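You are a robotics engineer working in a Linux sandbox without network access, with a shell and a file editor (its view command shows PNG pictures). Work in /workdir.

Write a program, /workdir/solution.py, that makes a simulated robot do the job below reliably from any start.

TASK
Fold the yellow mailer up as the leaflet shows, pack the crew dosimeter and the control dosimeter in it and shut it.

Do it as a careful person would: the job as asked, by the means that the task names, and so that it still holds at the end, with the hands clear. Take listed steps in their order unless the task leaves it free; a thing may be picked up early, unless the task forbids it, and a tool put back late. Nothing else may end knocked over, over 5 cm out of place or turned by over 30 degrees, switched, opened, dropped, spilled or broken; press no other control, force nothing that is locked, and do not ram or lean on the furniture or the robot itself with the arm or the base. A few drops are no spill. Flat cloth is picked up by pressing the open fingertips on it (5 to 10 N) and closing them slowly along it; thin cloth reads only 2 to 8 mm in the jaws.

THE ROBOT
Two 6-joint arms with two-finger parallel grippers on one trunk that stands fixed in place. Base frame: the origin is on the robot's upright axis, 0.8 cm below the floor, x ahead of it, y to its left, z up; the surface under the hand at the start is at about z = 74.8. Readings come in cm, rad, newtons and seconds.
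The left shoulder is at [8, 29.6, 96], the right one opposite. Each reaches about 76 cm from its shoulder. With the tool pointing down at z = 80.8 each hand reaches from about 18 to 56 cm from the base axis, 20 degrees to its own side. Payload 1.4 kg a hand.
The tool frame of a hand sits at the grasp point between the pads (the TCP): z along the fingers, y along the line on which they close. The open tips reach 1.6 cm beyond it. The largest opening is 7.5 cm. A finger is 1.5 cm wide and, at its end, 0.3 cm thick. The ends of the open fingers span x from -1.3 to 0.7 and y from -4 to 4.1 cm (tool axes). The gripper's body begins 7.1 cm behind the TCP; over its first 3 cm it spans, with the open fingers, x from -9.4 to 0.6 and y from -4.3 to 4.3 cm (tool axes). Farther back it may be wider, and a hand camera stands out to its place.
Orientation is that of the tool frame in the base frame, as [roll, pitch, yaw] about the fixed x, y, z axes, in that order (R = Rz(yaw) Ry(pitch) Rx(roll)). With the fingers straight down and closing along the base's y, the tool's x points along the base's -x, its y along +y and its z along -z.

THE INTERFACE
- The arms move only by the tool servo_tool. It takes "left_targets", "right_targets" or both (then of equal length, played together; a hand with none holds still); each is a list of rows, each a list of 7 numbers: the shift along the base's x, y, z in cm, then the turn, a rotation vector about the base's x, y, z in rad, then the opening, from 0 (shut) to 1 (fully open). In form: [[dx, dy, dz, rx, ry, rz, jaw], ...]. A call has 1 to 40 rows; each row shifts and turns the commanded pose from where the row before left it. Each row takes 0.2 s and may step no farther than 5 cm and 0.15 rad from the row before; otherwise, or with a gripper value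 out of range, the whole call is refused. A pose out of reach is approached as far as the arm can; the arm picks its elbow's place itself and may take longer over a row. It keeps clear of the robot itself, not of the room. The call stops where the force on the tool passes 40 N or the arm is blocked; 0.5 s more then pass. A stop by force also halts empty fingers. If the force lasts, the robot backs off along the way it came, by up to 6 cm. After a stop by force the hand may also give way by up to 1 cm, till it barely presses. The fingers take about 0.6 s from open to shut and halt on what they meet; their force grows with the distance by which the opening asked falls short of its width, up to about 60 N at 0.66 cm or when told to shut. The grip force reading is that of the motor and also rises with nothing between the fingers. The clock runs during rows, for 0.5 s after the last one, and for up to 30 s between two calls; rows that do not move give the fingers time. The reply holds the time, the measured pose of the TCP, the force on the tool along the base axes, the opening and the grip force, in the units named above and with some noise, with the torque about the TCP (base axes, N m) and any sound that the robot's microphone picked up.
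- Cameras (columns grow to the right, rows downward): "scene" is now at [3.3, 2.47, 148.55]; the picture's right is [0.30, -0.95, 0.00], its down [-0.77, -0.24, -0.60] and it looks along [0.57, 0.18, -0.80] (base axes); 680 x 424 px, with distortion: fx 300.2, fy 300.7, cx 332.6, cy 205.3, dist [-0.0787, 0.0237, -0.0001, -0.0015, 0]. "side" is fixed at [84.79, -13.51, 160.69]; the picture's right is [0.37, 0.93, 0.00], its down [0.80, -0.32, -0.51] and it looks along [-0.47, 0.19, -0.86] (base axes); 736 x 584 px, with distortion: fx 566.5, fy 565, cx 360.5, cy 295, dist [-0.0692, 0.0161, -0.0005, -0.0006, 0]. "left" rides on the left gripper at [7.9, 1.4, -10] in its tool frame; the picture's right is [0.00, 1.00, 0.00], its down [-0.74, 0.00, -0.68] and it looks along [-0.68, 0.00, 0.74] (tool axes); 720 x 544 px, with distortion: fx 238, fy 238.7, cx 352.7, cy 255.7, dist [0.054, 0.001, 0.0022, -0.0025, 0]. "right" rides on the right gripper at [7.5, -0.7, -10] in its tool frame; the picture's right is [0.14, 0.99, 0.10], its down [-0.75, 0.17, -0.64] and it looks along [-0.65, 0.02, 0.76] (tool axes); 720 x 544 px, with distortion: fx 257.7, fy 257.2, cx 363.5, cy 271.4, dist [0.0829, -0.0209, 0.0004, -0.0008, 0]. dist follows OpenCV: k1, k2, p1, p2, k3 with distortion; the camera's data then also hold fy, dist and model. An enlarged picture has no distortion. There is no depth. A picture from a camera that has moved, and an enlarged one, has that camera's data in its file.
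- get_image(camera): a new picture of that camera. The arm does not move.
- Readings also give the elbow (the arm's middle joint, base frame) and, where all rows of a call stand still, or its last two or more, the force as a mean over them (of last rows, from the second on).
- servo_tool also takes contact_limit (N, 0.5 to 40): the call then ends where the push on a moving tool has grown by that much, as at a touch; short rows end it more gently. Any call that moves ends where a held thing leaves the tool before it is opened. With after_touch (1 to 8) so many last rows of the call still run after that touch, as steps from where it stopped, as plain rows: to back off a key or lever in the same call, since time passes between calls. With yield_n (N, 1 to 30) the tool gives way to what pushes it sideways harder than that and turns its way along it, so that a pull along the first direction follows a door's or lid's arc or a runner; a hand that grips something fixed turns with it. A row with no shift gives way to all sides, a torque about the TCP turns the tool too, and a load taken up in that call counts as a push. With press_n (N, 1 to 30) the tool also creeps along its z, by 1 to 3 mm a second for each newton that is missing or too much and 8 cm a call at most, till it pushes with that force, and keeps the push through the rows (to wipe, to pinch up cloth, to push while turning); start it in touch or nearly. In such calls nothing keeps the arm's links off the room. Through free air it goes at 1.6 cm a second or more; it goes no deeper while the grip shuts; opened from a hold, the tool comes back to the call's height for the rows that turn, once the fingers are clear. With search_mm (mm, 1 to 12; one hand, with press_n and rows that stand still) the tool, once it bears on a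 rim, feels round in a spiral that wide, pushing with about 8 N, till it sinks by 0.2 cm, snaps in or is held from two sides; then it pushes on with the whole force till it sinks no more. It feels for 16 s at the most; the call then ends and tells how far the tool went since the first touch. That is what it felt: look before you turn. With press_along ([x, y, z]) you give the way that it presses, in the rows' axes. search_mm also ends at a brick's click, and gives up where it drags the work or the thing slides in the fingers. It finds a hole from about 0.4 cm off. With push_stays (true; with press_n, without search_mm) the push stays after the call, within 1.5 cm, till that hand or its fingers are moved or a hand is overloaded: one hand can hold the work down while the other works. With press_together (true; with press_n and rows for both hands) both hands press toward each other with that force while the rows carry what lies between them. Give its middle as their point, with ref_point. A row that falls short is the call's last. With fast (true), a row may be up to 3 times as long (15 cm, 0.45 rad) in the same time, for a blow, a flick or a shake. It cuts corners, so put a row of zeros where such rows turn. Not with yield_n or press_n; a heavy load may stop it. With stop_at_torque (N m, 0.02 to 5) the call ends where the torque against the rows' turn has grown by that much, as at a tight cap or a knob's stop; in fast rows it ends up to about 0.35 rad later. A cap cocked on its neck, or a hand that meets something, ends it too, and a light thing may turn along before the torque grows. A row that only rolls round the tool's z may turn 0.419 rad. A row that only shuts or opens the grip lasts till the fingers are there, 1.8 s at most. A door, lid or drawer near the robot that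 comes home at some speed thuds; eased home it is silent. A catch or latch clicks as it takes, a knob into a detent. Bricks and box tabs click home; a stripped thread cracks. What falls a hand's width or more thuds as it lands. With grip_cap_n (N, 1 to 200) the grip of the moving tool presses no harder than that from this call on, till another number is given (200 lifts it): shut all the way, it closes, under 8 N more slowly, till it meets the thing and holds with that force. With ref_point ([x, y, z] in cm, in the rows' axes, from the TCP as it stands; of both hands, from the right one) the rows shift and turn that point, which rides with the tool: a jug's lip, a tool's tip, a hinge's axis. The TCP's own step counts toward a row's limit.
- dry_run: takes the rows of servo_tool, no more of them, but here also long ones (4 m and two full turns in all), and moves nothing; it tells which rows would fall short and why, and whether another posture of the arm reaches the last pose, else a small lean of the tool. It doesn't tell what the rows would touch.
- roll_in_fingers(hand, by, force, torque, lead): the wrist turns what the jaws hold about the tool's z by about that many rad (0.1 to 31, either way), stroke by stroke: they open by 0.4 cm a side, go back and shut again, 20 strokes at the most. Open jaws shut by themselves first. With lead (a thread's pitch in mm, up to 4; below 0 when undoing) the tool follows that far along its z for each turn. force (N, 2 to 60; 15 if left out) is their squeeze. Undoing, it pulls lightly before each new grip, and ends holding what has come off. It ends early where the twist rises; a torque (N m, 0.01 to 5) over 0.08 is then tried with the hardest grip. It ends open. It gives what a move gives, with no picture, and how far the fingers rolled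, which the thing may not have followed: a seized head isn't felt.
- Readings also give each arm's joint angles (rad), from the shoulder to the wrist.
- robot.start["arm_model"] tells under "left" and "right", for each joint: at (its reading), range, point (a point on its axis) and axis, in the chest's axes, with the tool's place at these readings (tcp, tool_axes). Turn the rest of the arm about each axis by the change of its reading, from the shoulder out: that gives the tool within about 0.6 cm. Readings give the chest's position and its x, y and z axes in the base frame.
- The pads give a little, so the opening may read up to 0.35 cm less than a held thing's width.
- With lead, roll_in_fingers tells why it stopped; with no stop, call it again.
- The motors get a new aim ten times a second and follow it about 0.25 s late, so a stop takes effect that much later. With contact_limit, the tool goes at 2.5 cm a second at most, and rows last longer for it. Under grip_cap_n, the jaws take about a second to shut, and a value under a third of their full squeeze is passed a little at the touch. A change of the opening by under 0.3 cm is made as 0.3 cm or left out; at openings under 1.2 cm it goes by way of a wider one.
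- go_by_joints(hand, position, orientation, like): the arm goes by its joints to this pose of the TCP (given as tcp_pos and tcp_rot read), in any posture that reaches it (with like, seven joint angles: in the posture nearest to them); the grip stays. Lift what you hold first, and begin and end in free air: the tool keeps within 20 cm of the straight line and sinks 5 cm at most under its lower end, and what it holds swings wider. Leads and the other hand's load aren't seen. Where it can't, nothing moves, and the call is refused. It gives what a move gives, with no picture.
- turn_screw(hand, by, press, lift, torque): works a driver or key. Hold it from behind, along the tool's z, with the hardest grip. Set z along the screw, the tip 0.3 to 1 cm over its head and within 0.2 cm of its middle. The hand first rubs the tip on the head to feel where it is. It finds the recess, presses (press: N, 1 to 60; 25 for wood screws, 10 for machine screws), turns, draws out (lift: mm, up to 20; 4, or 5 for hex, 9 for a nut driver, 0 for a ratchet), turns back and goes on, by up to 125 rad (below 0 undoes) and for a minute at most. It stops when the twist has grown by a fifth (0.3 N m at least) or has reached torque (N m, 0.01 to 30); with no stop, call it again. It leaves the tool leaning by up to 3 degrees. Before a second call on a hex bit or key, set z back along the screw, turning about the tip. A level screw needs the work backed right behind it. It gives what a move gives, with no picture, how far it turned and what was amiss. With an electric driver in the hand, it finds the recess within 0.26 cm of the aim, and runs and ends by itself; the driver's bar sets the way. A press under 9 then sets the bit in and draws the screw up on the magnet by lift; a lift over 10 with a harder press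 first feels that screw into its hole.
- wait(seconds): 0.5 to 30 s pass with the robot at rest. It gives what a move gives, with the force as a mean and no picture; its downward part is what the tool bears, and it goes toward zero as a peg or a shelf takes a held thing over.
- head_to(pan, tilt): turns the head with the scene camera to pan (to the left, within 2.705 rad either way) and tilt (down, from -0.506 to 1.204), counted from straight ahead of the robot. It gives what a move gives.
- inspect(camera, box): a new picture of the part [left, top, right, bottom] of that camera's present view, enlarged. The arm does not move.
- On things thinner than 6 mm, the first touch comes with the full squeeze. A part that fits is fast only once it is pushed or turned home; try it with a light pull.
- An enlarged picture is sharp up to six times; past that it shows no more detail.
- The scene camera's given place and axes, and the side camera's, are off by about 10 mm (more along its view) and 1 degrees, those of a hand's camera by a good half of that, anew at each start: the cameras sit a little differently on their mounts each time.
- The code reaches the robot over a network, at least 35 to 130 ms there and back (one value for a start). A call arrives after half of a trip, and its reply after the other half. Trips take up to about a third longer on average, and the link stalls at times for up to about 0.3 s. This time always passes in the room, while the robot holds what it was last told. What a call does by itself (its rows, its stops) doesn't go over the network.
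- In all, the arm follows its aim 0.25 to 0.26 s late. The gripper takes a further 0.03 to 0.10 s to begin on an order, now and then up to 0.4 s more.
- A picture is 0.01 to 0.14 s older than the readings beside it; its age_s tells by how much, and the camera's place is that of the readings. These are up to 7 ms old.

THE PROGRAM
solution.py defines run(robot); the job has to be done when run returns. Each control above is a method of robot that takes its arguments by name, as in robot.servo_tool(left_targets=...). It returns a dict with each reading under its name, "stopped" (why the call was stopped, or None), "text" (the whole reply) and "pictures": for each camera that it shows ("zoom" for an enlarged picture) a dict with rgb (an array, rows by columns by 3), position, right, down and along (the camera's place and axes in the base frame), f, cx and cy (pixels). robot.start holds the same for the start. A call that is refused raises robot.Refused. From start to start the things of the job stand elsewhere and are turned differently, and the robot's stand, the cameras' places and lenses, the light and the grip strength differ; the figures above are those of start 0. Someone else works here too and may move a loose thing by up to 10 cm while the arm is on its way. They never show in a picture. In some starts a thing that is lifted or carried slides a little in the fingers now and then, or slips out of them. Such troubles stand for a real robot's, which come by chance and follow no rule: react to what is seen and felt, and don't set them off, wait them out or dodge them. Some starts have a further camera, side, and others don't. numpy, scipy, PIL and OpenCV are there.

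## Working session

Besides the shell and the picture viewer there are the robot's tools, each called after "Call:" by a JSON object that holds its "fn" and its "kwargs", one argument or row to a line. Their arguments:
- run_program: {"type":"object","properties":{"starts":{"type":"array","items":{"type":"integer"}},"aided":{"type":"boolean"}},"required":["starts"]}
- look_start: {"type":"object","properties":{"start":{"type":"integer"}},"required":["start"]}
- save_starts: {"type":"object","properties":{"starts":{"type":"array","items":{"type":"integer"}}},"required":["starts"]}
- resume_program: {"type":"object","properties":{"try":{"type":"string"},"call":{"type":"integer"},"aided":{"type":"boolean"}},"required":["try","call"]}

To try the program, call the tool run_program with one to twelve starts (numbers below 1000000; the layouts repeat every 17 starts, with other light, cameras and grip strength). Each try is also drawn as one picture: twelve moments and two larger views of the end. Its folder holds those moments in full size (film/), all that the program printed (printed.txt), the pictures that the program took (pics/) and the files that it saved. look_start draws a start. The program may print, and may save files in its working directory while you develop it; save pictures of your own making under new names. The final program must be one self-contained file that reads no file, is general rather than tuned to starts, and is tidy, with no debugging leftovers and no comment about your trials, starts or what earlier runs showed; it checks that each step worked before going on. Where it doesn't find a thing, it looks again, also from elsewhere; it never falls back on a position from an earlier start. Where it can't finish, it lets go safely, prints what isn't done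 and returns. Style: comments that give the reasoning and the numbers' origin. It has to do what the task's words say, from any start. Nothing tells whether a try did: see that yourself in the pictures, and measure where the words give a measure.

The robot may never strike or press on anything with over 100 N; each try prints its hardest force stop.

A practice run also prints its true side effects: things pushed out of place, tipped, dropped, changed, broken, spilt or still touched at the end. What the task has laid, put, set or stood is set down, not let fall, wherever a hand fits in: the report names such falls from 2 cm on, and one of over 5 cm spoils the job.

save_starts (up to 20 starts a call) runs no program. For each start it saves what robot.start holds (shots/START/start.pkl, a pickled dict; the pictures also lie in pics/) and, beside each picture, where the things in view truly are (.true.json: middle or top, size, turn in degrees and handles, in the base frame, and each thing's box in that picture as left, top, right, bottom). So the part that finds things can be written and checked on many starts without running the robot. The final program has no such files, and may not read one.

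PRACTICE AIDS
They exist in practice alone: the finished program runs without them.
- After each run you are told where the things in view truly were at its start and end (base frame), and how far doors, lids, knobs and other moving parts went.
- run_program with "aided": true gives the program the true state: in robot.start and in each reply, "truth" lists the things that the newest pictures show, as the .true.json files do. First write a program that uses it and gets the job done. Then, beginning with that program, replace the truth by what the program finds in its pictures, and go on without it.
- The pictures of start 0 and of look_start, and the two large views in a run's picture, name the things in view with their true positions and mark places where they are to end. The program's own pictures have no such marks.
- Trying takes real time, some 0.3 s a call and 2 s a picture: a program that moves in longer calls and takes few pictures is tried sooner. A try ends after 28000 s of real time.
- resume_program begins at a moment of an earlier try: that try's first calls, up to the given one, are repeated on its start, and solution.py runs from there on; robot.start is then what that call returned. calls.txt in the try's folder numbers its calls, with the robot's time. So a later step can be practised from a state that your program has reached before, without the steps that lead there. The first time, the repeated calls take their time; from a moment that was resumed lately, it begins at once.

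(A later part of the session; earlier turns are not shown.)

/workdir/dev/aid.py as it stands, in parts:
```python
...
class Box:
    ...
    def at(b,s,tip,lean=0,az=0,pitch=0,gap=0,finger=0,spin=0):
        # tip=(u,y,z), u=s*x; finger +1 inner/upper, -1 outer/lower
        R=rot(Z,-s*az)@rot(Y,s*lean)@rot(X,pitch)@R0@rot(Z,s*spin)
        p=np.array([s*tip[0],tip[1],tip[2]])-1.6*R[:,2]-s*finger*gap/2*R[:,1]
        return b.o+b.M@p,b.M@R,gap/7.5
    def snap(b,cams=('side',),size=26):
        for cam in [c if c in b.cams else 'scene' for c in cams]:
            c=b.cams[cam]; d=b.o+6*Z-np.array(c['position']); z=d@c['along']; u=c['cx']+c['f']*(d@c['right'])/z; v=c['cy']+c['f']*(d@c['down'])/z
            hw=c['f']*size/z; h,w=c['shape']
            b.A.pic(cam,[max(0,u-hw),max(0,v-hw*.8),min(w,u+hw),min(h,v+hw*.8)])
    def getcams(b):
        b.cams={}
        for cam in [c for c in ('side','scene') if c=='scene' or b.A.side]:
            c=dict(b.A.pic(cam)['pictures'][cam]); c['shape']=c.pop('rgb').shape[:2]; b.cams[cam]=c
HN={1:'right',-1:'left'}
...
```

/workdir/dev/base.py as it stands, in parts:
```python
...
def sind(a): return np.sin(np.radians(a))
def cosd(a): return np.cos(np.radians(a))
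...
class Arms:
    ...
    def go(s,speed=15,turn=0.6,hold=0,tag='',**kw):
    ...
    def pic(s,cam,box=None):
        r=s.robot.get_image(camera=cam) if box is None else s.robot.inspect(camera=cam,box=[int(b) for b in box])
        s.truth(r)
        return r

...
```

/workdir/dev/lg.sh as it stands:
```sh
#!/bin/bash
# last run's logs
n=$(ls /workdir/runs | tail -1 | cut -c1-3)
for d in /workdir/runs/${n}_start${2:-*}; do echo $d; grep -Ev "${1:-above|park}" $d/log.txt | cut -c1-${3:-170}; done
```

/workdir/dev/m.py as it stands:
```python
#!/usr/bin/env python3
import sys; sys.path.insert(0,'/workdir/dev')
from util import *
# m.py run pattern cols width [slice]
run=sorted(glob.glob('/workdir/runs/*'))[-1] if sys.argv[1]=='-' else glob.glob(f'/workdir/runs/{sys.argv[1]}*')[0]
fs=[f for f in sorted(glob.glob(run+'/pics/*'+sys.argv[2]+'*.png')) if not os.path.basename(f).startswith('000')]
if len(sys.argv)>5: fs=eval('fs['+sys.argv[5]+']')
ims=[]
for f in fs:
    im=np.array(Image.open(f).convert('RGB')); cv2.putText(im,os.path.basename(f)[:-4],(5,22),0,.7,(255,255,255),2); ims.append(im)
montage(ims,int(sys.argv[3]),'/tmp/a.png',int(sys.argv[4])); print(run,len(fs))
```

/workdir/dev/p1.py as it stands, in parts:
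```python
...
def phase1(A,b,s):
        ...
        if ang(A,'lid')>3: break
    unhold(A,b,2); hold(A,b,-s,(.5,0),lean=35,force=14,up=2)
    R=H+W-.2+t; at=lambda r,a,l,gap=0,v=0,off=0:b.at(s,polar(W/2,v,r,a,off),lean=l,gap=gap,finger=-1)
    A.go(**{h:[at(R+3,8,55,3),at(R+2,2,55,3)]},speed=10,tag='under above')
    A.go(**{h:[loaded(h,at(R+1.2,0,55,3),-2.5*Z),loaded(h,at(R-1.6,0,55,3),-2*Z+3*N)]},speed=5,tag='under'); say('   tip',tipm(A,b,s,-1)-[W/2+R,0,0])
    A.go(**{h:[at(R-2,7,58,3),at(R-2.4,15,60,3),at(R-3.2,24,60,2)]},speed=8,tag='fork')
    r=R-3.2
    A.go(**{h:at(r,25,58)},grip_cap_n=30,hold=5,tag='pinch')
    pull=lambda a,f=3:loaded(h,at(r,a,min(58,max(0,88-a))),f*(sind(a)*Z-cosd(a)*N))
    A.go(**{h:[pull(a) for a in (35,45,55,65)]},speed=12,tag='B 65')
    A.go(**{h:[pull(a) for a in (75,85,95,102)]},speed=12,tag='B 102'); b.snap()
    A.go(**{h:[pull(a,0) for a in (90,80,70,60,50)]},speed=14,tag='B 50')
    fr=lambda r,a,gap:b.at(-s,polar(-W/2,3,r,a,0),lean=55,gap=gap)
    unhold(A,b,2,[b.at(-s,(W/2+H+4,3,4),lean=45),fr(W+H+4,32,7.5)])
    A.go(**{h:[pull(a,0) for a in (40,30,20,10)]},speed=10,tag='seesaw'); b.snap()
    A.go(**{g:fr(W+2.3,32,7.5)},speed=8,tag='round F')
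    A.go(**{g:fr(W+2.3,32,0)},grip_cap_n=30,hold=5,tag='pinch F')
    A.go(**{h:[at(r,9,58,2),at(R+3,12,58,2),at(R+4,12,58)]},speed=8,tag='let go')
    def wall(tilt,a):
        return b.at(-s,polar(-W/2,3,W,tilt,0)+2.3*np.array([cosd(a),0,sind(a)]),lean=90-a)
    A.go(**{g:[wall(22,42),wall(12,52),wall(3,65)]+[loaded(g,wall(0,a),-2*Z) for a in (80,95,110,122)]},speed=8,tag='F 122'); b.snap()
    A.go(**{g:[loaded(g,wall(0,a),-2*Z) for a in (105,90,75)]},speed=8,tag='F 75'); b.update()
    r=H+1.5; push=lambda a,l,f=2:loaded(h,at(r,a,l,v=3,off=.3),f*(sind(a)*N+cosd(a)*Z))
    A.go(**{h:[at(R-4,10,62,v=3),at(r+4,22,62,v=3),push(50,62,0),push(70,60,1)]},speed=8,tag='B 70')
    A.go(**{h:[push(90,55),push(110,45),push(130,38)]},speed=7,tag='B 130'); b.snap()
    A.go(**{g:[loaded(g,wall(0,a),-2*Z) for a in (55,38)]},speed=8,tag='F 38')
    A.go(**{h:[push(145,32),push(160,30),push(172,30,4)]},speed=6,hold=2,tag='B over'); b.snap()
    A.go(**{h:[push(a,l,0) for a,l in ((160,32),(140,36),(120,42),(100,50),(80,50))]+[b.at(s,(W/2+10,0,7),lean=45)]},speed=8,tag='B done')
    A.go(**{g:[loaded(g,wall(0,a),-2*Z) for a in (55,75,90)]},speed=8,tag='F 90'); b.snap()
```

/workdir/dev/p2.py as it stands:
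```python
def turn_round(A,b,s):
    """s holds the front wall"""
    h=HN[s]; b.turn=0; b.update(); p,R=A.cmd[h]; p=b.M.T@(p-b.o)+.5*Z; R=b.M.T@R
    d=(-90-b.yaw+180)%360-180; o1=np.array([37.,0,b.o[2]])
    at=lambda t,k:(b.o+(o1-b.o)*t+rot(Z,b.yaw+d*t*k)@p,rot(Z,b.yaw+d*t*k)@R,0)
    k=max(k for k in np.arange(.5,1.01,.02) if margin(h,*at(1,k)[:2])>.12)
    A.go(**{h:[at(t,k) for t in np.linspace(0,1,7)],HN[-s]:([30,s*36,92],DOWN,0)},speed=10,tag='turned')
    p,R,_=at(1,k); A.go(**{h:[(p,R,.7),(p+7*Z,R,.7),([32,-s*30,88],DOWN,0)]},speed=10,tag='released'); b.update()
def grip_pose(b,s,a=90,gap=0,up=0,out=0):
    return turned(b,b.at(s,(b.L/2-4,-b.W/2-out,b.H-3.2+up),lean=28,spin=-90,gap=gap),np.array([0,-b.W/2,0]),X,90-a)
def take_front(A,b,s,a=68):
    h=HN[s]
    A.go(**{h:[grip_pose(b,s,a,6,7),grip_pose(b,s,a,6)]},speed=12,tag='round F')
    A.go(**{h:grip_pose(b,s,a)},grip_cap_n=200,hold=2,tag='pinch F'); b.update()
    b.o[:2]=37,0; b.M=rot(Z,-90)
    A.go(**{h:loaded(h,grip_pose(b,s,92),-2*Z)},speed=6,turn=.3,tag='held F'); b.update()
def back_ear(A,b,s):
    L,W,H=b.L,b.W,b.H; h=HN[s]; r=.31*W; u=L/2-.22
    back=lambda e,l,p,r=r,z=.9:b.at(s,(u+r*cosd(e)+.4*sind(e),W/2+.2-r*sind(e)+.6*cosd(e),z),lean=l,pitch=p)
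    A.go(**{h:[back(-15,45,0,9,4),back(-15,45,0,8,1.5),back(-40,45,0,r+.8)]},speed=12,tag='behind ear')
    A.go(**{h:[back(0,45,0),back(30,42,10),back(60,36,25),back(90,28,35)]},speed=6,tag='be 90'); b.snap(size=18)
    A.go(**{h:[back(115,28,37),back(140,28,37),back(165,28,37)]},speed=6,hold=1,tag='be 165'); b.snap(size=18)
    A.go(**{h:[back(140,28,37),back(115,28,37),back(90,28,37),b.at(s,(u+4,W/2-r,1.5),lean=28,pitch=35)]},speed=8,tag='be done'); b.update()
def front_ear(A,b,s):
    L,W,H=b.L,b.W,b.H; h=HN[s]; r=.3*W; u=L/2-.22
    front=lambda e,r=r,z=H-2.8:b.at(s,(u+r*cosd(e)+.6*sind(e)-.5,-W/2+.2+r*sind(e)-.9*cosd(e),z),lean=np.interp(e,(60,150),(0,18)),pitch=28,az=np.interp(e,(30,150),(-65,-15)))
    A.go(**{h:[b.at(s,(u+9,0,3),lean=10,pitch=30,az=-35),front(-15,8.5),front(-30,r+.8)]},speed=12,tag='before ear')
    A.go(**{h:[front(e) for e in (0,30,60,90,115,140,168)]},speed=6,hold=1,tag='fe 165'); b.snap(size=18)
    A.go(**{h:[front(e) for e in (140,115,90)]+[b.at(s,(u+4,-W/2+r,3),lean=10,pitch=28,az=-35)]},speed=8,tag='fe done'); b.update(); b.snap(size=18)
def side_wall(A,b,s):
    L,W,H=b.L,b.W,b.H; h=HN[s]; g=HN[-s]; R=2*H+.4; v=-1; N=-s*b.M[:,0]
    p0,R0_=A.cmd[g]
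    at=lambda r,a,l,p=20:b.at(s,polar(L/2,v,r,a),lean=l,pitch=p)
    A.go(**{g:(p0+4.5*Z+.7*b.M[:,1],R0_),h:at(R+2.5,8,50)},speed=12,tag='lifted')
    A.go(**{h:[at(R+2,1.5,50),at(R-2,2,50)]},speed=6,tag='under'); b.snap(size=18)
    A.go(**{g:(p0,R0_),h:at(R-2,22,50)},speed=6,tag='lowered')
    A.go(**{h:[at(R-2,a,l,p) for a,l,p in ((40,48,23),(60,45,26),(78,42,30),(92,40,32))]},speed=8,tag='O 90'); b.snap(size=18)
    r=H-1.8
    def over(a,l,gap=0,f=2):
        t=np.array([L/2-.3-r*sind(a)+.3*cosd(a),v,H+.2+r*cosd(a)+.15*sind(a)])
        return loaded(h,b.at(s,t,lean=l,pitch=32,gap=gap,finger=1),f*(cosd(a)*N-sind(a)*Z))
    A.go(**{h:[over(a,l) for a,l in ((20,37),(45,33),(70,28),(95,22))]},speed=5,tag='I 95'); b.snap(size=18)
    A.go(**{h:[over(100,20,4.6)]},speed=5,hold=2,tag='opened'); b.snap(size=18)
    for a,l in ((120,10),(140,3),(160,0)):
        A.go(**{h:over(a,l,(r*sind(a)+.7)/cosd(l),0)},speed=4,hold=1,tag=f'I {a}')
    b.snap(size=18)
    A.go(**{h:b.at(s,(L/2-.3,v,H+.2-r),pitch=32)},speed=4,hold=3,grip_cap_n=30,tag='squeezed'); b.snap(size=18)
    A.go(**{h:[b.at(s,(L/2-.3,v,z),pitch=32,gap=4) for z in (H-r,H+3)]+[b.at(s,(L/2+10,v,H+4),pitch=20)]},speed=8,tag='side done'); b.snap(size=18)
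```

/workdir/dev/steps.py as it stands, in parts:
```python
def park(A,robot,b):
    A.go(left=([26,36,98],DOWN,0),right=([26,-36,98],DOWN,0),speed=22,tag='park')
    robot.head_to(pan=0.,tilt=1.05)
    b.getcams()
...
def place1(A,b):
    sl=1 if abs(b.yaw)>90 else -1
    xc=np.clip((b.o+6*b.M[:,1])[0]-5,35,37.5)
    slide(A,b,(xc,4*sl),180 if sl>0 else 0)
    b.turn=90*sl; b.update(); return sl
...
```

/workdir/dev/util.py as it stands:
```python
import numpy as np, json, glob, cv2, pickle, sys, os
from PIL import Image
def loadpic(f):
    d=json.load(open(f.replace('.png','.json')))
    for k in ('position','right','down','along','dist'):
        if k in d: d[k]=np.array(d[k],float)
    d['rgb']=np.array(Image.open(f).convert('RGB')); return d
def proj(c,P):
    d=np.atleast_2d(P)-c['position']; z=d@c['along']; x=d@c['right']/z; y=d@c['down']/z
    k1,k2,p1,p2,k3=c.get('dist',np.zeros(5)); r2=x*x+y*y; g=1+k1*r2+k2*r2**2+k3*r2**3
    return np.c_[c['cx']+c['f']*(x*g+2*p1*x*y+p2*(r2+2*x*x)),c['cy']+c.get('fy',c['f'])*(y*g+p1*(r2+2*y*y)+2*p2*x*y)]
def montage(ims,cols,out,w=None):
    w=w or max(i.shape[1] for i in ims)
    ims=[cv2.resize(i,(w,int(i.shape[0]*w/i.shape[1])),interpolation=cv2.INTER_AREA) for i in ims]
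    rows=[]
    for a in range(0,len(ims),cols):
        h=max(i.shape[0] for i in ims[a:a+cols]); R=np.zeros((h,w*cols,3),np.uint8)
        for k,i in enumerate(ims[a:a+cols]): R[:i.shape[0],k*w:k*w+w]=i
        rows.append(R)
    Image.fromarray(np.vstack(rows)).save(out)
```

```bash
cd /workdir; dev/lg.sh 'above' '*' 200
```

```text
/workdir/runs/040_start4
81.2 B done | r e[-0.1  0.1 -0.1] F[-0. -1. -0.] g0.0 :: [31.5, 4.3, 73.2] 179/0 F=39 B=80 lid=6 tuck=6 lbe=-8
89.8 rested :: [31.5, 4.3, 73.2] 179/0 F=39 B=80 lid=6 tuck=6 lbe=-8
92.6 B over 2 0 | r e[-0.1 -0.3  1.4] F[-2. -3.  4.] g0.0 :: [31.5, 4.3, 73.1] 179/0 F=39 B=148 lid=4 tuck=6 lbe=-15
95.0 B done | r e[-0.   0.2  0.1] F[1. 0. 0.] g0.0 :: [31.5, 4.3, 73.2] 179/0 F=39 B=82 lid=6 tuck=6 lbe=-8
103.5 rested :: [31.5, 4.3, 73.2] 179/0 F=39 B=82 lid=6 tuck=6 lbe=-8
106.3 B over 2 5 | r e[ 0.  -0.2  1.5] F[-1. -3.  4.] g0.0 :: [31.5, 4.3, 73.1] 179/0 F=39 B=148 lid=4 tuck=6 lbe=-15
114.2 B done | r e[0.  0.1 0. ] F[-0. -0. -0.] g0.0 :: [31.5, 4.3, 73.2] 179/0 F=39 B=86 lid=7 tuck=6 lbe=-8
122.8 rested :: [31.5, 4.3, 73.2] 179/0 F=39 B=86 lid=7 tuck=6 lbe=-8
125.5 B over 2 10 | r e[ 0.1 -0.2  1.4] F[-2. -3.  4.] g0.0 :: [31.5, 4.3, 73.1] 179/0 F=39 B=148 lid=4 tuck=6 lbe=-15
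138.5 B done | r e[-0.1  0.1 -0.2] F[1. 0. 0.] g0.0 :: [31.5, 4.3, 73.2] 179/0 F=39 B=87 lid=7 tuck=6 lbe=-8
147.0 rested :: [31.5, 4.3, 73.2] 179/0 F=39 B=87 lid=7 tuck=6 lbe=-8
149.8 B over 2 25 | r e[-0.1 -0.3  1.4] F[-2. -2.  4.] g0.0 :: [31.5, 4.3, 73.1] 179/0 F=39 B=148 lid=4 tuck=6 lbe=-15
177.8 B done | r e[-0.1  0.2 -0. ] F[0. 0. 0.] g0.0 :: [31.5, 4.3, 73.2] 179/0 F=39 B=87 lid=6 tuck=6 lbe=-8
186.3 rested :: [31.5, 4.3, 73.2] 179/0 F=39 B=87 lid=6 tuck=6 lbe=-8
189.7 B over 15 0 | r e[1.1 0.9 3.8] F[-1. -6. 15.] g0.0 :: [31.5, 4.3, 73.1] 179/0 F=39 B=153 lid=-2 tuck=3 lbe=-24
192.5 B done | r e[0.  0.  0.1] F[-0.  0.  0.] g0.0 :: [31.5, 4.3, 73.2] 179/0 F=39 B=90 lid=5 tuck=6 lbe=-10
201.0 rested :: [31.5, 4.3, 73.2] 179/0 F=39 B=90 lid=5 tuck=6 lbe=-10
204.2 B over 15 10 | r e[1.2 0.9 3.9] F[ 0. -6. 12.] g0.0 :: [31.5, 4.3, 73.1] 179/0 F=39 B=152 tuck=3 lbe=-23
217.6 B done | r e[-0.   0.2  0. ] F[1. 0. 0.] g0.0 :: [31.5, 4.3, 73.2] 179/0 F=39 B=99 lbe=-34 rbe=-37
248.2 rested :: [31.5, 4.3, 73.2] 178/0 F=39 B=99 lbe=-34 rbe=-37
278.8 rested :: [31.5, 4.4, 73.2] 178/0 F=39 B=99 lbe=-34 rbe=-37
```

```bash
cd /workdir/dev
python3 - <<'E'
s=open('p1.py').read()
s=s.replace("min(58,max(0,88-a))","min(58,max(8,88-a))").replace("(75,85,95,102)","(75,85,95)").replace("speed=12,tag='B 102'); b.snap()","speed=12,hold=12,tag='B 102')")
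s=s.replace("[push(145,32),push(160,30),push(172,30,4)]},speed=6,hold=2,tag='B over'); b.snap()","[push(145,32),push(158,30,3)]},speed=6,hold=2,tag='B over'); A.robot.wait(seconds=12)")
s=s.replace("; b.snap()","")
open('p1.py','w').write(s)
s=open('p2.py').read()
s=s.replace("b.H-3.2+up),lean=28","b.H-2.7+up),lean=36").replace("grip_pose(b,s,92)","grip_pose(b,s,89)").replace("37.,0","39.,0").replace("=37,0","=39,0")
s=s.replace("A.go(**{h:grip_pose(b,s,a)},grip_cap_n=200,hold=2","A.go(**{h:[grip_pose(b,s,a,g) for g in np.linspace(6,0,10)]},grip_cap_n=200,hold=2")
a=s.index("    A.go(**{h:[over(a,l) for a,l in ((20,37)"); c=s.index("    A.go(**{h:b.at(s,(L/2-.3,v,H+.2-r)")
s=s[:a]+"""    A.go(**{h:[over(a,l,gap) for a,l,gap in ((10,35,4),(30,30,5.5),(55,25,5.8),(80,22,5.6))]},speed=5,tag='I 80'); b.snap(size=14)
    for a,l in ((100,15),(120,8),(140,4),(160,2)):
        A.go(**{h:over(a,l,(r*sind(a)+.8)/cosd(l),2*(a<130))},speed=4,hold=1,tag=f'I {a}'); b.snap(size=14)
"""+s[c:]
s=s.replace("; b.snap(size=18)","").replace("tag='side done')","tag='side done'); b.snap(size=14)")
open('p2.py','w').write(s)
E
cat > e11.py <<'E'
def main(robot):
    A=Arms(robot); b=Box(A)
    park(A,robot,b)
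    s=place1(A,b)
    A.go(**{HN[-s]:b.at(-s,(10,0,9),lean=10),HN[s]:b.at(s,(28,0,9),lean=10)},tag='placed')
    phase1(A,b,s)
    turn_round(A,b,-s)
    take_front(A,b,s)
    back_ear(A,b,-s); front_ear(A,b,-s); side_wall(A,b,-s)
E
./mk.py base.py kin.py aid.py steps.py p1.py p2.py e11.py
```

```text
(no output)
```

Call:
{"fn": "run_program", "kwargs": {
  "starts": [4,2],
  "aided": true
}}

```text
start 4: the program ran to its end; ended at 161 s after 68 calls; force stops 0; side effects: cm box front is still touched; picture: runs/041_start4/film.png
truly, at the start (base frame, cm): yellow mailer middle [34.5, 8.2, 73.1], turned 167.0 degrees; crew dosimeter middle [39.2, 33.5, 74.0], turned 178.0 degrees; yellow mailer inside top [34.4, 7.7, 73.2], turned 167.0 degrees; control dosimeter middle [24.7, -35.6, 74.0], turned 143.0 degrees; yellow mailer lid middle [30.3, -9.6, 73.1], turned to 0.0 degrees (shut 90.0, open 0.0); yellow mailer left lid wing middle [39.1, -12.0, 73.1], turned to 0.0 degrees (shut 90.0, open 0.0); yellow mailer back wall middle [32.4, -0.8, 73.1], turned to -0.0 degrees (shut 90.0, open 0.0); yellow mailer tuck flap middle [28.3, -18.1, 73.1], turned to -0.0 degrees (shut 90.0, open 0.0); yellow mailer right lid wing middle [21.3, -7.8, 73.1], turned to 0.0 degrees (shut 90.0, open 0.0); yellow mailer left back ear middle [42.5, -3.0, 73.1], turned to 0.0 degrees (shut 90.0, open 0.0); yellow mailer right back ear middle [22.3, 1.8, 73.1], turned to 0.0 degrees (shut 90.0, open 0.0); yellow mailer left outer wall middle [44.8, 5.7, 73.1], turned to 0.0 degrees (shut 90.0, open 0.0); yellow mailer left wall top middle [47.8, 5.0, 73.1], turned to 0.0 degrees (shut 90.0, open 0.0); yellow mailer right outer wall middle [24.1, 10.6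, 73.1], turned to -0.0 degrees (shut 90.0, open 0.0); yellow mailer left inner wall middle [50.8, 4.3, 73.1], turned to 0.0 degrees (shut 90.0, open 0.0); yellow mailer right wall top middle [21.1, 11.3, 73.1], turned to -0.0 degrees (shut 90.0, open 0.0)
truly, at the end (base frame, cm): yellow mailer middle [39.8, -0.1, 73.2], turned -89.0 degrees; crew dosimeter middle [39.2, 33.5, 74.0], turned 178.0 degrees; yellow mailer inside top [40.3, -0.1, 73.3], turned -89.0 degrees; control dosimeter middle [24.7, -35.6, 74.0], turned 143.0 degrees; yellow mailer right front ear middle [33.6, -10.6, 75.9], turned to -0.0 degrees (shut 90.0, open 0.0); yellow mailer front wall middle [33.4, -0.2, 76.0], turned to 87.6 degrees (shut 90.0, open 0.0); yellow mailer left inner wall middle [39.6, 11.8, 79.8], turned to 48.6 degrees (shut 90.0, open 0.0); yellow mailer left wall top middle [39.6, 12.3, 76.9], turned to 15.9 degrees (shut 90.0, open 0.0); yellow mailer right outer wall middle [40.1, -10.7, 73.2], turned to 0.7 degrees (shut 90.0, open 0.0); yellow mailer right wall top middle [40.1, -13.8, 73.3], turned to 0.1 degrees (shut 90.0, open 0.0); yellow mailer left outer wall middle [39.6, 10.0, 74.9], turned to 38.4 degrees (shut 90.0, open 0.0); yellow mailer left front ear middle [36.0, 7.4, 76.0], turned to 90.1 degrees (shut 90.0, open 0.0); yellow mailer left lid wing middle [47.7, 9.2, 85.2], turned to 1.1 degrees (shut 90.0, open 0.0); yellow mailer left back ear middle [43.9, 8.4, 76.3], turned to 73.3 degrees (shut 90.0, open 0.0); yellow mailer right inner wall middle [40.2, -16.8, 73.3], turned to -0.1 degrees (shut 90.0, open 0.0); yellow mailer back wall middle [46.7, 0.1, 76.0], turned to 78.9 degrees (shut 90.0, open 0.0)
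truly, parts that move: yellow mailer lid turns from 90 (shut) to 0 (open) degrees: 0 at the start, 0 to 18.6 on the way, 5.6 at the end; yellow mailer left lid wing turns from 90 (shut) to 0 (open) degrees: 0 at the start, 0 to 4.5 on the way, 1.1 at the end; yellow mailer back wall turns from 90 (shut) to 0 (open) degrees: -0 at the start, -0 to 148 on the way, 78.9 at the end; yellow mailer tuck flap turns from 90 (shut) to 0 (open) degrees: -0 at the start, -8.3 to 20.4 on the way, 7.2 at the end; yellow mailer right lid wing turns from 90 (shut) to 0 (open) degrees: 0 at the start, 0 to 0 on the way, 0 at the end; yellow mailer left back ear turns from 90 (shut) to 0 (open) degrees: 0 at the start, -17.2 to 143.5 on the way, 73.3 at the end; yellow mailer right back ear turns from 90 (shut) to 0 (open) degrees: 0 at the start, -5.9 to 1.3 on the way, -5.9 at the end; yellow mailer left outer wall turns from 90 (shut) to 0 (open) degrees: 0 at the start, -3.8 to 90.4 on the way, 38.4 at the end

start 2: the program ran to its end; ended at 140 s after 54 calls; force stops 1, the hardest at 40 N; side effects: none; picture: runs/041_start2/film.png
truly, at the start (base frame, cm): yellow mailer middle [41.5, 1.8, 74.5], turned -86.0 degrees; crew dosimeter middle [55.3, 28.2, 75.4], turned -135.0 degrees; yellow mailer inside top [42.0, 1.9, 74.6], turned -86.0 degrees; control dosimeter middle [35.5, -31.3, 75.4], turned 84.0 degrees; yellow mailer right front ear middle [33.3, -9.5, 74.5], turned to -0.0 degrees (shut 90.0, open 0.0); yellow mailer right wall top middle [42.4, -11.8, 74.5], turned to 0.0 degrees (shut 90.0, open 0.0); yellow mailer right outer wall middle [42.2, -9.0, 74.5], turned to 0.0 degrees (shut 90.0, open 0.0); yellow mailer right inner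 wall middle [42.6, -14.6, 74.5], turned to 0.0 degrees (shut 90.0, open 0.0); yellow mailer front wall middle [32.5, 1.3, 74.5], turned to 0.0 degrees (shut 90.0, open 0.0); yellow mailer right back ear middle [51.1, -8.4, 74.5], turned to 0.0 degrees (shut 90.0, open 0.0); yellow mailer left front ear middle [32.0, 12.0, 74.5], turned to -0.0 degrees (shut 90.0, open 0.0); yellow mailer back wall middle [50.6, 2.4, 74.5], turned to -0.0 degrees (shut 90.0, open 0.0); yellow mailer left outer wall middle [40.8, 12.6, 74.5], turned to 0.0 degrees (shut 90.0, open 0.0); yellow mailer left wall top middle [40.7, 15.5, 74.5], turned to 0.0 degrees (shut 90.0, open 0.0); yellow mailer right lid wing middle [60.4, -6.3, 74.5], turned to 0.0 degrees (shut 90.0, open 0.0); yellow mailer left back ear middle [49.7, 13.2, 74.5], turned to 0.0 degrees (shut 90.0, open 0.0)
truly, at the end (base frame, cm): yellow mailer middle [40.7, 0.2, 74.5], turned -74.0 degrees; crew dosimeter middle [55.3, 28.2, 75.4], turned -135.0 degrees; yellow mailer inside top [41.1, 0.3, 74.6], turned -74.0 degrees; control dosimeter middle [35.5, -31.3, 75.4], turned 84.0 degrees; yellow mailer left front ear middle [30.3, 8.4, 76.7], turned to 0.0 degrees (shut 90.0, open 0.0); yellow mailer front wall middle [33.3, -2.0, 76.8], turned to 60.6 degrees (shut 90.0, open 0.0); yellow mailer left outer wall middle [37.6, 10.6, 74.6], turned to 0.5 degrees (shut 90.0, open 0.0); yellow mailer left wall top middle [36.8, 13.3, 74.6], turned to 0.0 degrees (shut 90.0, open 0.0); yellow mailer left inner wall middle [36.0, 15.9, 74.6], turned to 0.0 degrees (shut 90.0, open 0.0); yellow mailer left back ear middle [45.7, 12.9, 76.0], turned to 0.0 degrees (shut 90.0, open 0.0); yellow mailer back wall middle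 [48.9, 2.6, 76.1], turned to 35.5 degrees (shut 90.0, open 0.0); yellow mailer right front ear middle [36.4, -12.3, 76.7], turned to 0.6 degrees (shut 90.0, open 0.0); yellow mailer right outer wall middle [43.7, -10.2, 74.6], turned to 0.5 degrees (shut 90.0, open 0.0); yellow mailer right wall top middle [44.5, -12.9, 74.6], turned to 1.1 degrees (shut 90.0, open 0.0); yellow mailer right back ear middle [51.8, -7.8, 76.0], turned to 1.1 degrees (shut 90.0, open 0.0); yellow mailer left lid wing middle [53.1, 13.5, 81.9], turned to 0.1 degrees (shut 90.0, open 0.0)
truly, parts that move: yellow mailer right front ear turns from 90 (shut) to 0 (open) degrees: -0 at the start, -1.4 to 1.3 on the way, 0.6 at the end; yellow mailer right wall top turns from 90 (shut) to 0 (open) degrees: 0 at the start, 0 to 1.1 on the way, 1.1 at the end; yellow mailer right outer wall turns from 90 (shut) to 0 (open) degrees: 0 at the start, 0 to 2.6 on the way, 0.5 at the end; yellow mailer right inner wall turns from 90 (shut) to 0 (open) degrees: 0 at the start, 0 to 0.4 on the way, 0.4 at the end; yellow mailer front wall turns from 90 (shut) to 0 (open) degrees: 0 at the start, 0 to 121.4 on the way, 60.6 at the end; yellow mailer right back ear turns from 90 (shut) to 0 (open) degrees: 0 at the start, 0 to 2 on the way, 1.1 at the end; yellow mailer left front ear turns from 90 (shut) to 0 (open) degrees: -0 at the start, -0 to -0 on the way, 0 at the end; yellow mailer back wall turns from 90 (shut) to 0 (open) degrees: -0 at the start, -0 to 81.4 on the way, 35.5 at the end
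HALT round F ['stops so far: 1, the hardest at 40 N', 'stopped in row 18 (left hand): the force on the tool passed its limit at 40 N (the readings are from after the stop); the commanded pose is now the measured one']
```

```bash
cd /workdir; for d in runs/041*; do echo $d; sed -n '/seesaw/,$p' $d/log.txt | grep -Ev "round F|let go|F 75|B 70|F 38|behind|before" | sed 's/ g0.0[0-9]* / /' | cut -c1-190; done; dev/m.py - zoom 3 480
```

```text
runs/041_start2
82.6 seesaw | l e[-0.  -0.1  0.3] F[-1. -1.  1.] g0.14 :: [38.1, -3.8, 77.9] -2/29 B=33 lid=8 tuck=18 rbe=2 rO=3
88.4 pinch F | r e[-0.  -0.2 -0.1] F[-1. -1.  1.] g0.14 :: [38.1, -3.7, 78.1] -2/31 F=4 B=34 lid=9 tuck=18 rO=3
94.4 F 122 | r e[0.1 0.  0.6] F[-3. -2.  1.] g0.14 :: [38.8, -3.9, 74.7] -5/1 F=121 B=32 lid=6 tuck=6
102.7 B 130 | l e[ 0.3  1.5 -0.1] F[-3.  6.  2.] :: [38.9, -5.8, 77.1] -3/22 F=99 B=54 lid=6
106.3 B over | l e[0.2 0.7 0.4] F[-0.  2.  1.] :: [39.7, -6.5, 78.2] -3/34 F=73 B=65 lid=6 rbe=2
122.4 B done | l e[ 0.  -0.1 -0.2] F[ 1. -1. -1.] :: [39.8, -5.3, 74.7] -3/1 F=39 B=42 lid=6 tuck=6
125.0 F 90 | r e[ 0.3 -0.1  0.3] F[2. 0. 0.] g0.14 :: [39.7, -5.1, 74.7] -4/1 F=90 B=42 lid=6 tuck=6
130.8 turned | l e[ 0.2 -0.  -0.1] F[ 0. -1.  0.] | r e[-0.2 -0.   0. ] F[ 1. -1.  1.] g0.14 :: [39.5, -0.2, 74.6] -74/0 F=92 B=36
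135.8 released | r e[ 0.1 -0.1  0. ] F[ 0. -0. -0.] :: [40.7, 0.2, 74.5] -74/0 F=61
runs/041_start4
55.2 seesaw | r e[-0.1  0.2  0.3] F[-0.  1.  2.] g0.13 :: [34.0, 3.4, 76.4] 179/31 B=33 lid=10 tuck=20
61.4 pinch F | l e[ 0.  -0.1  0.1] F[1. 1. 0.] g0.13 :: [34.0, 3.3, 76.6] 179/33 F=2 B=34 lid=11 tuck=20
67.3 F 122 | l e[-0.2  0.   0.9] F[-2.  3.  2.] g0.13 :: [33.5, 3.7, 73.2] 176/0 F=120 B=34 lid=7 tuck=7
75.8 B 130 | r e[-0.1 -0.3  0. ] F[-2. -2.  2.] :: [33.2, 4.0, 73.2] 177/0 F=75 B=129 lid=5 tuck=7
79.4 B over | r e[-0.1 -0.2  1.7] F[-3. -4.  4.] :: [32.2, 4.5, 73.1] 178/0 F=39 B=147 lid=5 tuck=7 lbe=-10
95.5 B done | r e[-0.1  0.2 -0.1] F[ 2. -0. -1.] :: [32.2, 4.5, 73.2] 178/0 F=39 B=90 lid=7 lbe=-6 rbe=-6
97.9 F 90 | l e[-0.1 -0.1  0.3] F[-1.  2.  2.] g0.13 :: [31.9, 4.1, 73.1] 176/0 F=89 B=90 lid=7 lbe=-6
103.6 turned | l e[ 0.1 -0.2 -0.1] F[0. 0. 0.] g0.13 | r e[-0.1  0.3 -0.2] F[ 0.  0. -0.] :: [38.8, 0.0, 73.3] -106/1 F=90 B=89 lid=7 lbe=-6
108.8 released | l e[ 0.2 -0.3 -0.1] F[ 0. -0.  1.] :: [40.1, -0.7, 73.1] -109/0 F=60 lbe=-6 rbe=-6
117.7 pinch F | r e[-0.   0.2  0.2] F[0. 0. 1.] g0.13 :: [41.4, -0.6, 73.2] -106/0 F=64 B=86 lid=7 rbe=-6
120.1 held F | r e[0.5 0.8 0.8] F[-2.  1.  2.] g0.13 :: [39.8, 0.5, 73.2] -88/1 F=87 B=86 lid=7 rbe=-6
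126.2 be 90 | l e[ 0.8  0.8 -0. ] F[ 1.  2. -1.] :: [39.9, 0.1, 73.4] -90/1 F=88 B=92 lbe=69 lO=-4 lT=2 lW=4
128.2 be 165 | l e[-0.1  0.3 -0.1] F[-2.  2.  1.] :: [40.1, -0.3, 73.2] -91/1 F=88 B=80 lid=5 lbe=144 lO=-2
130.6 be done | l e[ 0.  -0.3 -0.2] F[ 0. -1. -1.] :: [40.0, -0.2, 73.2] -90/1 F=88 B=80 lbe=73 lO=-2
137.7 fe 165 | l e[ 0.5 -0.   0. ] F[ 0.  0. -1.] :: [39.9, -0.1, 73.2] -89/0 F=88 B=80 lfe=172 lbe=73 rbe=-6
140.1 fe done | l e[-0.1 -0.2 -0.1] F[ 2. -1. -2.] :: [40.0, -0.1, 73.2] -89/0 F=88 B=80 lfe=90 lbe=73
142.5 lifted | l e[-0.1 -0.3 -0.1] F[-1. -0.  1.] | r e[-0.2  0.1 -0.3] F[ 0. -0. -1.] g0.13 :: [39.3, -0.5, 74.8] -89/14 F=76 B=80 lfe=90 lbe=73 rbe=-6
144.2 under | l e[ 0.2  0.2 -0. ] F[ 1.  2. -0.] :: [39.4, -1.1, 74.8] -89/13 F=77 B=80 lfe=90 lbe=73 lO=2 rbe=-6
145.6 lowered | l e[ 0.4  0.2 -0.2] F[ 0.  1. -0.] | r e[0.5 0.3 0.8] F[-0. -3.  4.] g0.13 :: [39.8, -0.4, 73.2] -89/0 F=88 B=80 lfe=90 lbe=73 lO=14 lT=12 lI=11 rbe=-6
148.0 O 90 | l e[-0.3  0.  -0.4] F[ 1.  1. -1.] :: [39.8, -0.4, 73.2] -89/0 F=88 lid=6 lfe=90 lbe=88 lO=85 lT=7 lI=6
150.7 I 80 | l e[ 0.6 -0.9  1. ] F[ 0. -0.  1.] g5.51 :: [39.8, -0.4, 73.2] -89/0 F=88 B=76 lid=6 lfe=90 lbe=96 lO=90 lT=46 lI=35
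151.9 I 100 | l e[ 0.6 -1.   1. ] F[-0.  1.  2.] g4.75 :: [39.8, -0.4, 73.2] -89/0 F=88 B=76 lfe=90 lbe=93 lO=90 lT=33 lI=72
153.1 I 120 | l e[ 1.  -1.6  1.5] F[-1.  0.  4.] g4.19 :: [39.8, -0.4, 73.2] -89/0 F=88 B=76 lid=6 lfe=90 lbe=90 lO=90 lT=27 lI=89
154.4 I 140 | l e[ 0.4 -0.7  1.3] F[-4.  3.  8.] g3.33 :: [40.0, -0.5, 73.2] -90/0 F=88 B=76 lid=6 lfe=90 lbe=90 lO=90 lT=21 lI=105
155.6 I 160 | l e[ 0.6 -0.8  1.8] F[-7.  4. 12.] g2.64 :: [40.0, -0.5, 73.2] -90/0 F=88 B=77 lfe=90 lbe=90 lO=90 lT=21 lI=114
157.2 squeezed | l e[ 0.6 -1.   2. ] F[-3.  3.  8.] g2.08 :: [40.1, -0.5, 73.2] -90/0 F=88 B=78 lfe=90 lbe=90 lO=90 lT=28 lI=116
160.5 side done | l e[-0.1 -0.3 -0.3] F[ 1. -1. -1.] :: [39.8, -0.1, 73.2] -89/0 F=88 B=79 lfe=90 lbe=73 lO=38 lT=16 lI=49
/workdir/runs/041_start4 6
```

View /tmp/a.png

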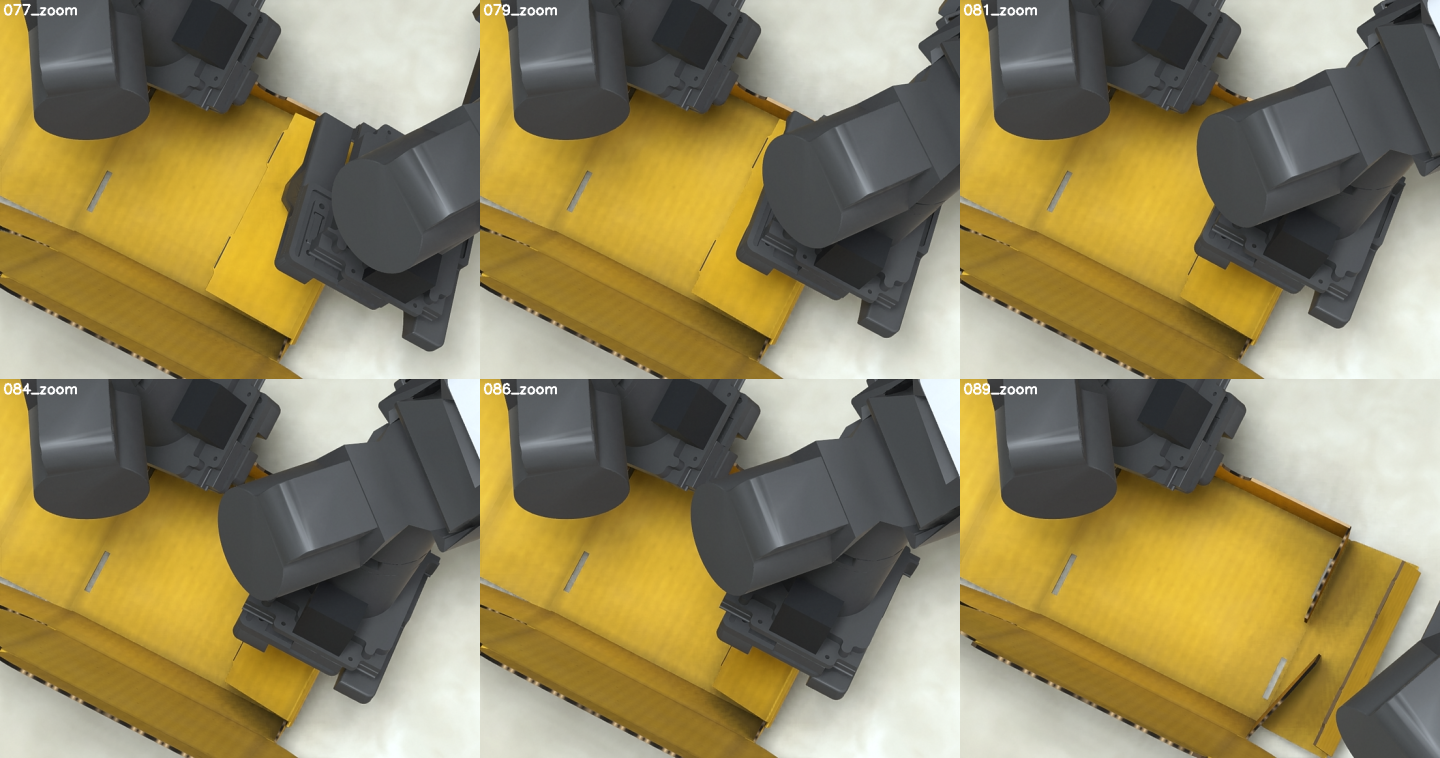

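```bash
cd /workdir; ls runs/041_start2/film; tail -1 runs/041_start2/log.txt | cut -c1-100; python3 - <<'E'
import pickle,numpy as np,json
H=pickle.load(open('/workdir/runs/041_start2/hist.pkl','rb'))
h=H[-1]; print({k:v for k,v in h.items() if k.startswith('left')})
for s in range(17):
    d=pickle.load(open(f'/workdir/shots/{s}/start.pkl','rb'))
    from scipy.spatial.transform import Rotation as R
    print(s,*[(R.from_euler('xyz',d[h+'_tcp_rot']).as_matrix().T@(np.array(d['pictures'][h]['position'])-d[h+'_tcp_pos'])).round(1) for h in('left','right')])
E
```

```text
00_0s.png
01_10s.png
02_23s.png
03_35s.png
04_48s.png
05_61s.png
06_67s.png
07_80s.png
08_94s.png
09_106s.png
10_131s.png
11_140s.png
140.2 round F | l e[0. 0. 0.] F[ 0.  0. -0.] g5.98 stops so far: 1, the hardest at 40 N stopped in r
{'left_tcp_pos': [31.72, 2.84, 78.5], 'left_tcp_rot': [2.672, 0.576, 1.583], 'left_contact_force': [0.5, 0.4, -0.2], 'left_torque': [-0.01, 0.01, 0.02], 'left_finger_gap': 5.98, 'left_grip_force': 0.0, 'left_joint angles': [0.901, 0.368, 0.0, 2.482, -0.431, 1.632, -0.539], 'left_elbow': [13.09, 21.01, 120.59], "left joints allow a turn about the tool's z of": [1.571, -2.618]}
0 [  7.9   1.4 -10. ] [  7.6  -0.8 -10.1]
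1 [  7.7   1.2 -10.2] [  7.8  -0.3 -10. ]
2 [  8.8   1.2 -10.4] [  7.9  -1.  -10.3]
3 [  8.7   1.3 -10.2] [  8.2  -0.4 -10.4]
4 [ 8.2  0.4 -9.9] [  7.9  -0.9 -10.2]
5 [  8.2   0.2 -10. ] [  8.4  -0.4 -10. ]
6 [  8.1   0.5 -10.1] [  8.7  -0.3 -10.2]
7 [  8.1   0.8 -10.5] [  7.8  -1.1 -10.3]
8 [  8.1   0.9 -10.5] [  7.9  -0.1 -10.4]
9 [  8.4   1.2 -10.2] [  8.2  -1.4 -10.6]
10 [  7.7   0.6 -10. ] [  7.7  -0.4 -10. ]
11 [ 8.   0.9 -9.8] [  8.   -0.4 -10.4]
12 [  8.3   0.2 -10. ] [  7.9  -0.3 -10.4]
13 [  8.5   1.3 -10. ] [  7.7  -0.9 -10. ]
14 [  8.8   0.5 -10.4] [  8.8  -0.2 -10.3]
15 [  7.8   0.8 -10.3] [  8.5  -0.8 -10.4]
16 [  7.9   0.4 -10.2] [  8.3  -0.2 -10.2]
```

View /workdir/runs/041_start2/film.png

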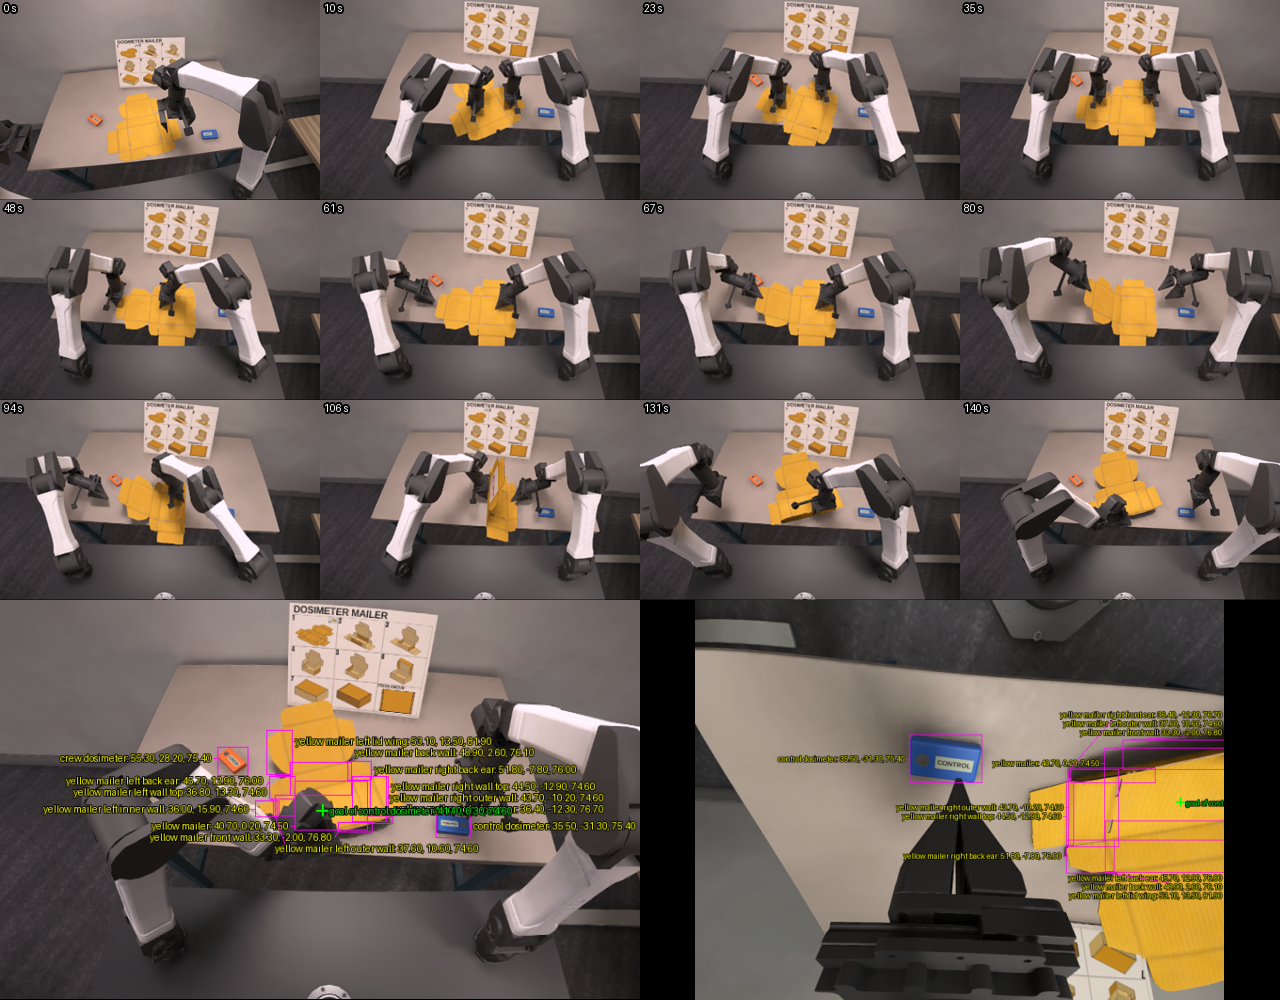

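```bash
cd /workdir/dev; cat > e12.py <<'E'
def main(robot):
    A=Arms(robot); A.pic('scene'); b=Box(A); b.getcams(); s=-1; h='left'; a=68
    A.go(**{h:[grip_pose(b,s,a,6,7)]},speed=12,tag='round F'); b.snap(size=25)
    for up in (4,2,1,.5,0,-.5):
        A.go(**{h:[grip_pose(b,s,a,6,up)]},speed=4,hold=2,tag=f'up {up}')
        if up==.5: b.snap(size=25); A.pic('left')
E
./mk.py -r 041_start2:'released' base.py kin.py aid.py steps.py p1.py p2.py e12.py
```

```text
041_start2 call 53 released 135.8 135.8
```

Call:
{"fn": "resume_program", "kwargs": {
  "try": "041_start2",
  "call": 53,
  "aided": true
}}

```text
start 2: the program ran to its end; ended at 148 s after 14 calls; force stops 0; side effects: none; picture: runs/042_start2/film.png
truly, at the start (base frame, cm): yellow mailer middle [41.5, 1.8, 74.5], turned -86.0 degrees; crew dosimeter middle [55.3, 28.2, 75.4], turned -135.0 degrees; yellow mailer inside top [42.0, 1.9, 74.6], turned -86.0 degrees; control dosimeter middle [35.5, -31.3, 75.4], turned 84.0 degrees; yellow mailer right front ear middle [33.3, -9.5, 74.5], turned to -0.0 degrees (shut 90.0, open 0.0); yellow mailer right wall top middle [42.4, -11.8, 74.5], turned to 0.0 degrees (shut 90.0, open 0.0); yellow mailer right outer wall middle [42.2, -9.0, 74.5], turned to 0.0 degrees (shut 90.0, open 0.0); yellow mailer right inner wall middle [42.6, -14.6, 74.5], turned to 0.0 degrees (shut 90.0, open 0.0); yellow mailer front wall middle [32.5, 1.3, 74.5], turned to 0.0 degrees (shut 90.0, open 0.0); yellow mailer right back ear middle [51.1, -8.4, 74.5], turned to 0.0 degrees (shut 90.0, open 0.0); yellow mailer left front ear middle [32.0, 12.0, 74.5], turned to -0.0 degrees (shut 90.0, open 0.0); yellow mailer back wall middle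 [50.6, 2.4, 74.5], turned to -0.0 degrees (shut 90.0, open 0.0); yellow mailer left outer wall middle [40.8, 12.6, 74.5], turned to 0.0 degrees (shut 90.0, open 0.0); yellow mailer left wall top middle [40.7, 15.5, 74.5], turned to 0.0 degrees (shut 90.0, open 0.0); yellow mailer right lid wing middle [60.4, -6.3, 74.5], turned to 0.0 degrees (shut 90.0, open 0.0); yellow mailer left back ear middle [49.7, 13.2, 74.5], turned to 0.0 degrees (shut 90.0, open 0.0)
truly, at the end (base frame, cm): yellow mailer middle [40.7, 0.2, 74.5], turned -74.0 degrees; crew dosimeter middle [55.3, 28.2, 75.4], turned -135.0 degrees; yellow mailer inside top [41.1, 0.3, 74.6], turned -74.0 degrees; control dosimeter middle [35.5, -31.3, 75.4], turned 84.0 degrees; yellow mailer left front ear middle [30.3, 8.4, 76.7], turned to 0.0 degrees (shut 90.0, open 0.0); yellow mailer front wall middle [33.3, -2.0, 76.8], turned to 60.6 degrees (shut 90.0, open 0.0); yellow mailer left outer wall middle [37.6, 10.6, 74.6], turned to 0.5 degrees (shut 90.0, open 0.0); yellow mailer left wall top middle [36.8, 13.3, 74.6], turned to 0.0 degrees (shut 90.0, open 0.0); yellow mailer left inner wall middle [36.0, 15.9, 74.6], turned to 0.0 degrees (shut 90.0, open 0.0); yellow mailer left back ear middle [45.7, 12.9, 76.0], turned to 0.0 degrees (shut 90.0, open 0.0); yellow mailer back wall middle [48.9, 2.6, 76.1], turned to 35.5 degrees (shut 90.0, open 0.0); yellow mailer right front ear middle [36.4, -12.3, 76.7], turned to 0.6 degrees (shut 90.0, open 0.0); yellow mailer right outer wall middle [43.7, -10.2, 74.6], turned to 0.5 degrees (shut 90.0, open 0.0); yellow mailer right wall top middle [44.5, -12.9, 74.6], turned to 1.1 degrees (shut 90.0, open 0.0); yellow mailer right back ear middle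 [51.8, -7.8, 76.0], turned to 1.1 degrees (shut 90.0, open 0.0); yellow mailer left lid wing middle [53.1, 13.5, 81.9], turned to 0.1 degrees (shut 90.0, open 0.0)
truly, parts that move: yellow mailer right front ear turns from 90 (shut) to 0 (open) degrees: -0 at the start, -1.4 to 1.3 on the way, 0.6 at the end; yellow mailer right wall top turns from 90 (shut) to 0 (open) degrees: 0 at the start, 0 to 1.1 on the way, 1.1 at the end; yellow mailer right outer wall turns from 90 (shut) to 0 (open) degrees: 0 at the start, 0 to 2.6 on the way, 0.5 at the end; yellow mailer right inner wall turns from 90 (shut) to 0 (open) degrees: 0 at the start, 0 to 0.4 on the way, 0.4 at the end; yellow mailer front wall turns from 90 (shut) to 0 (open) degrees: 0 at the start, 0 to 121.4 on the way, 60.6 at the end; yellow mailer right back ear turns from 90 (shut) to 0 (open) degrees: 0 at the start, 0 to 2 on the way, 1.1 at the end; yellow mailer left front ear turns from 90 (shut) to 0 (open) degrees: -0 at the start, -0 to -0 on the way, 0 at the end; yellow mailer back wall turns from 90 (shut) to 0 (open) degrees: -0 at the start, -0 to 81.4 on the way, 35.5 at the end
```

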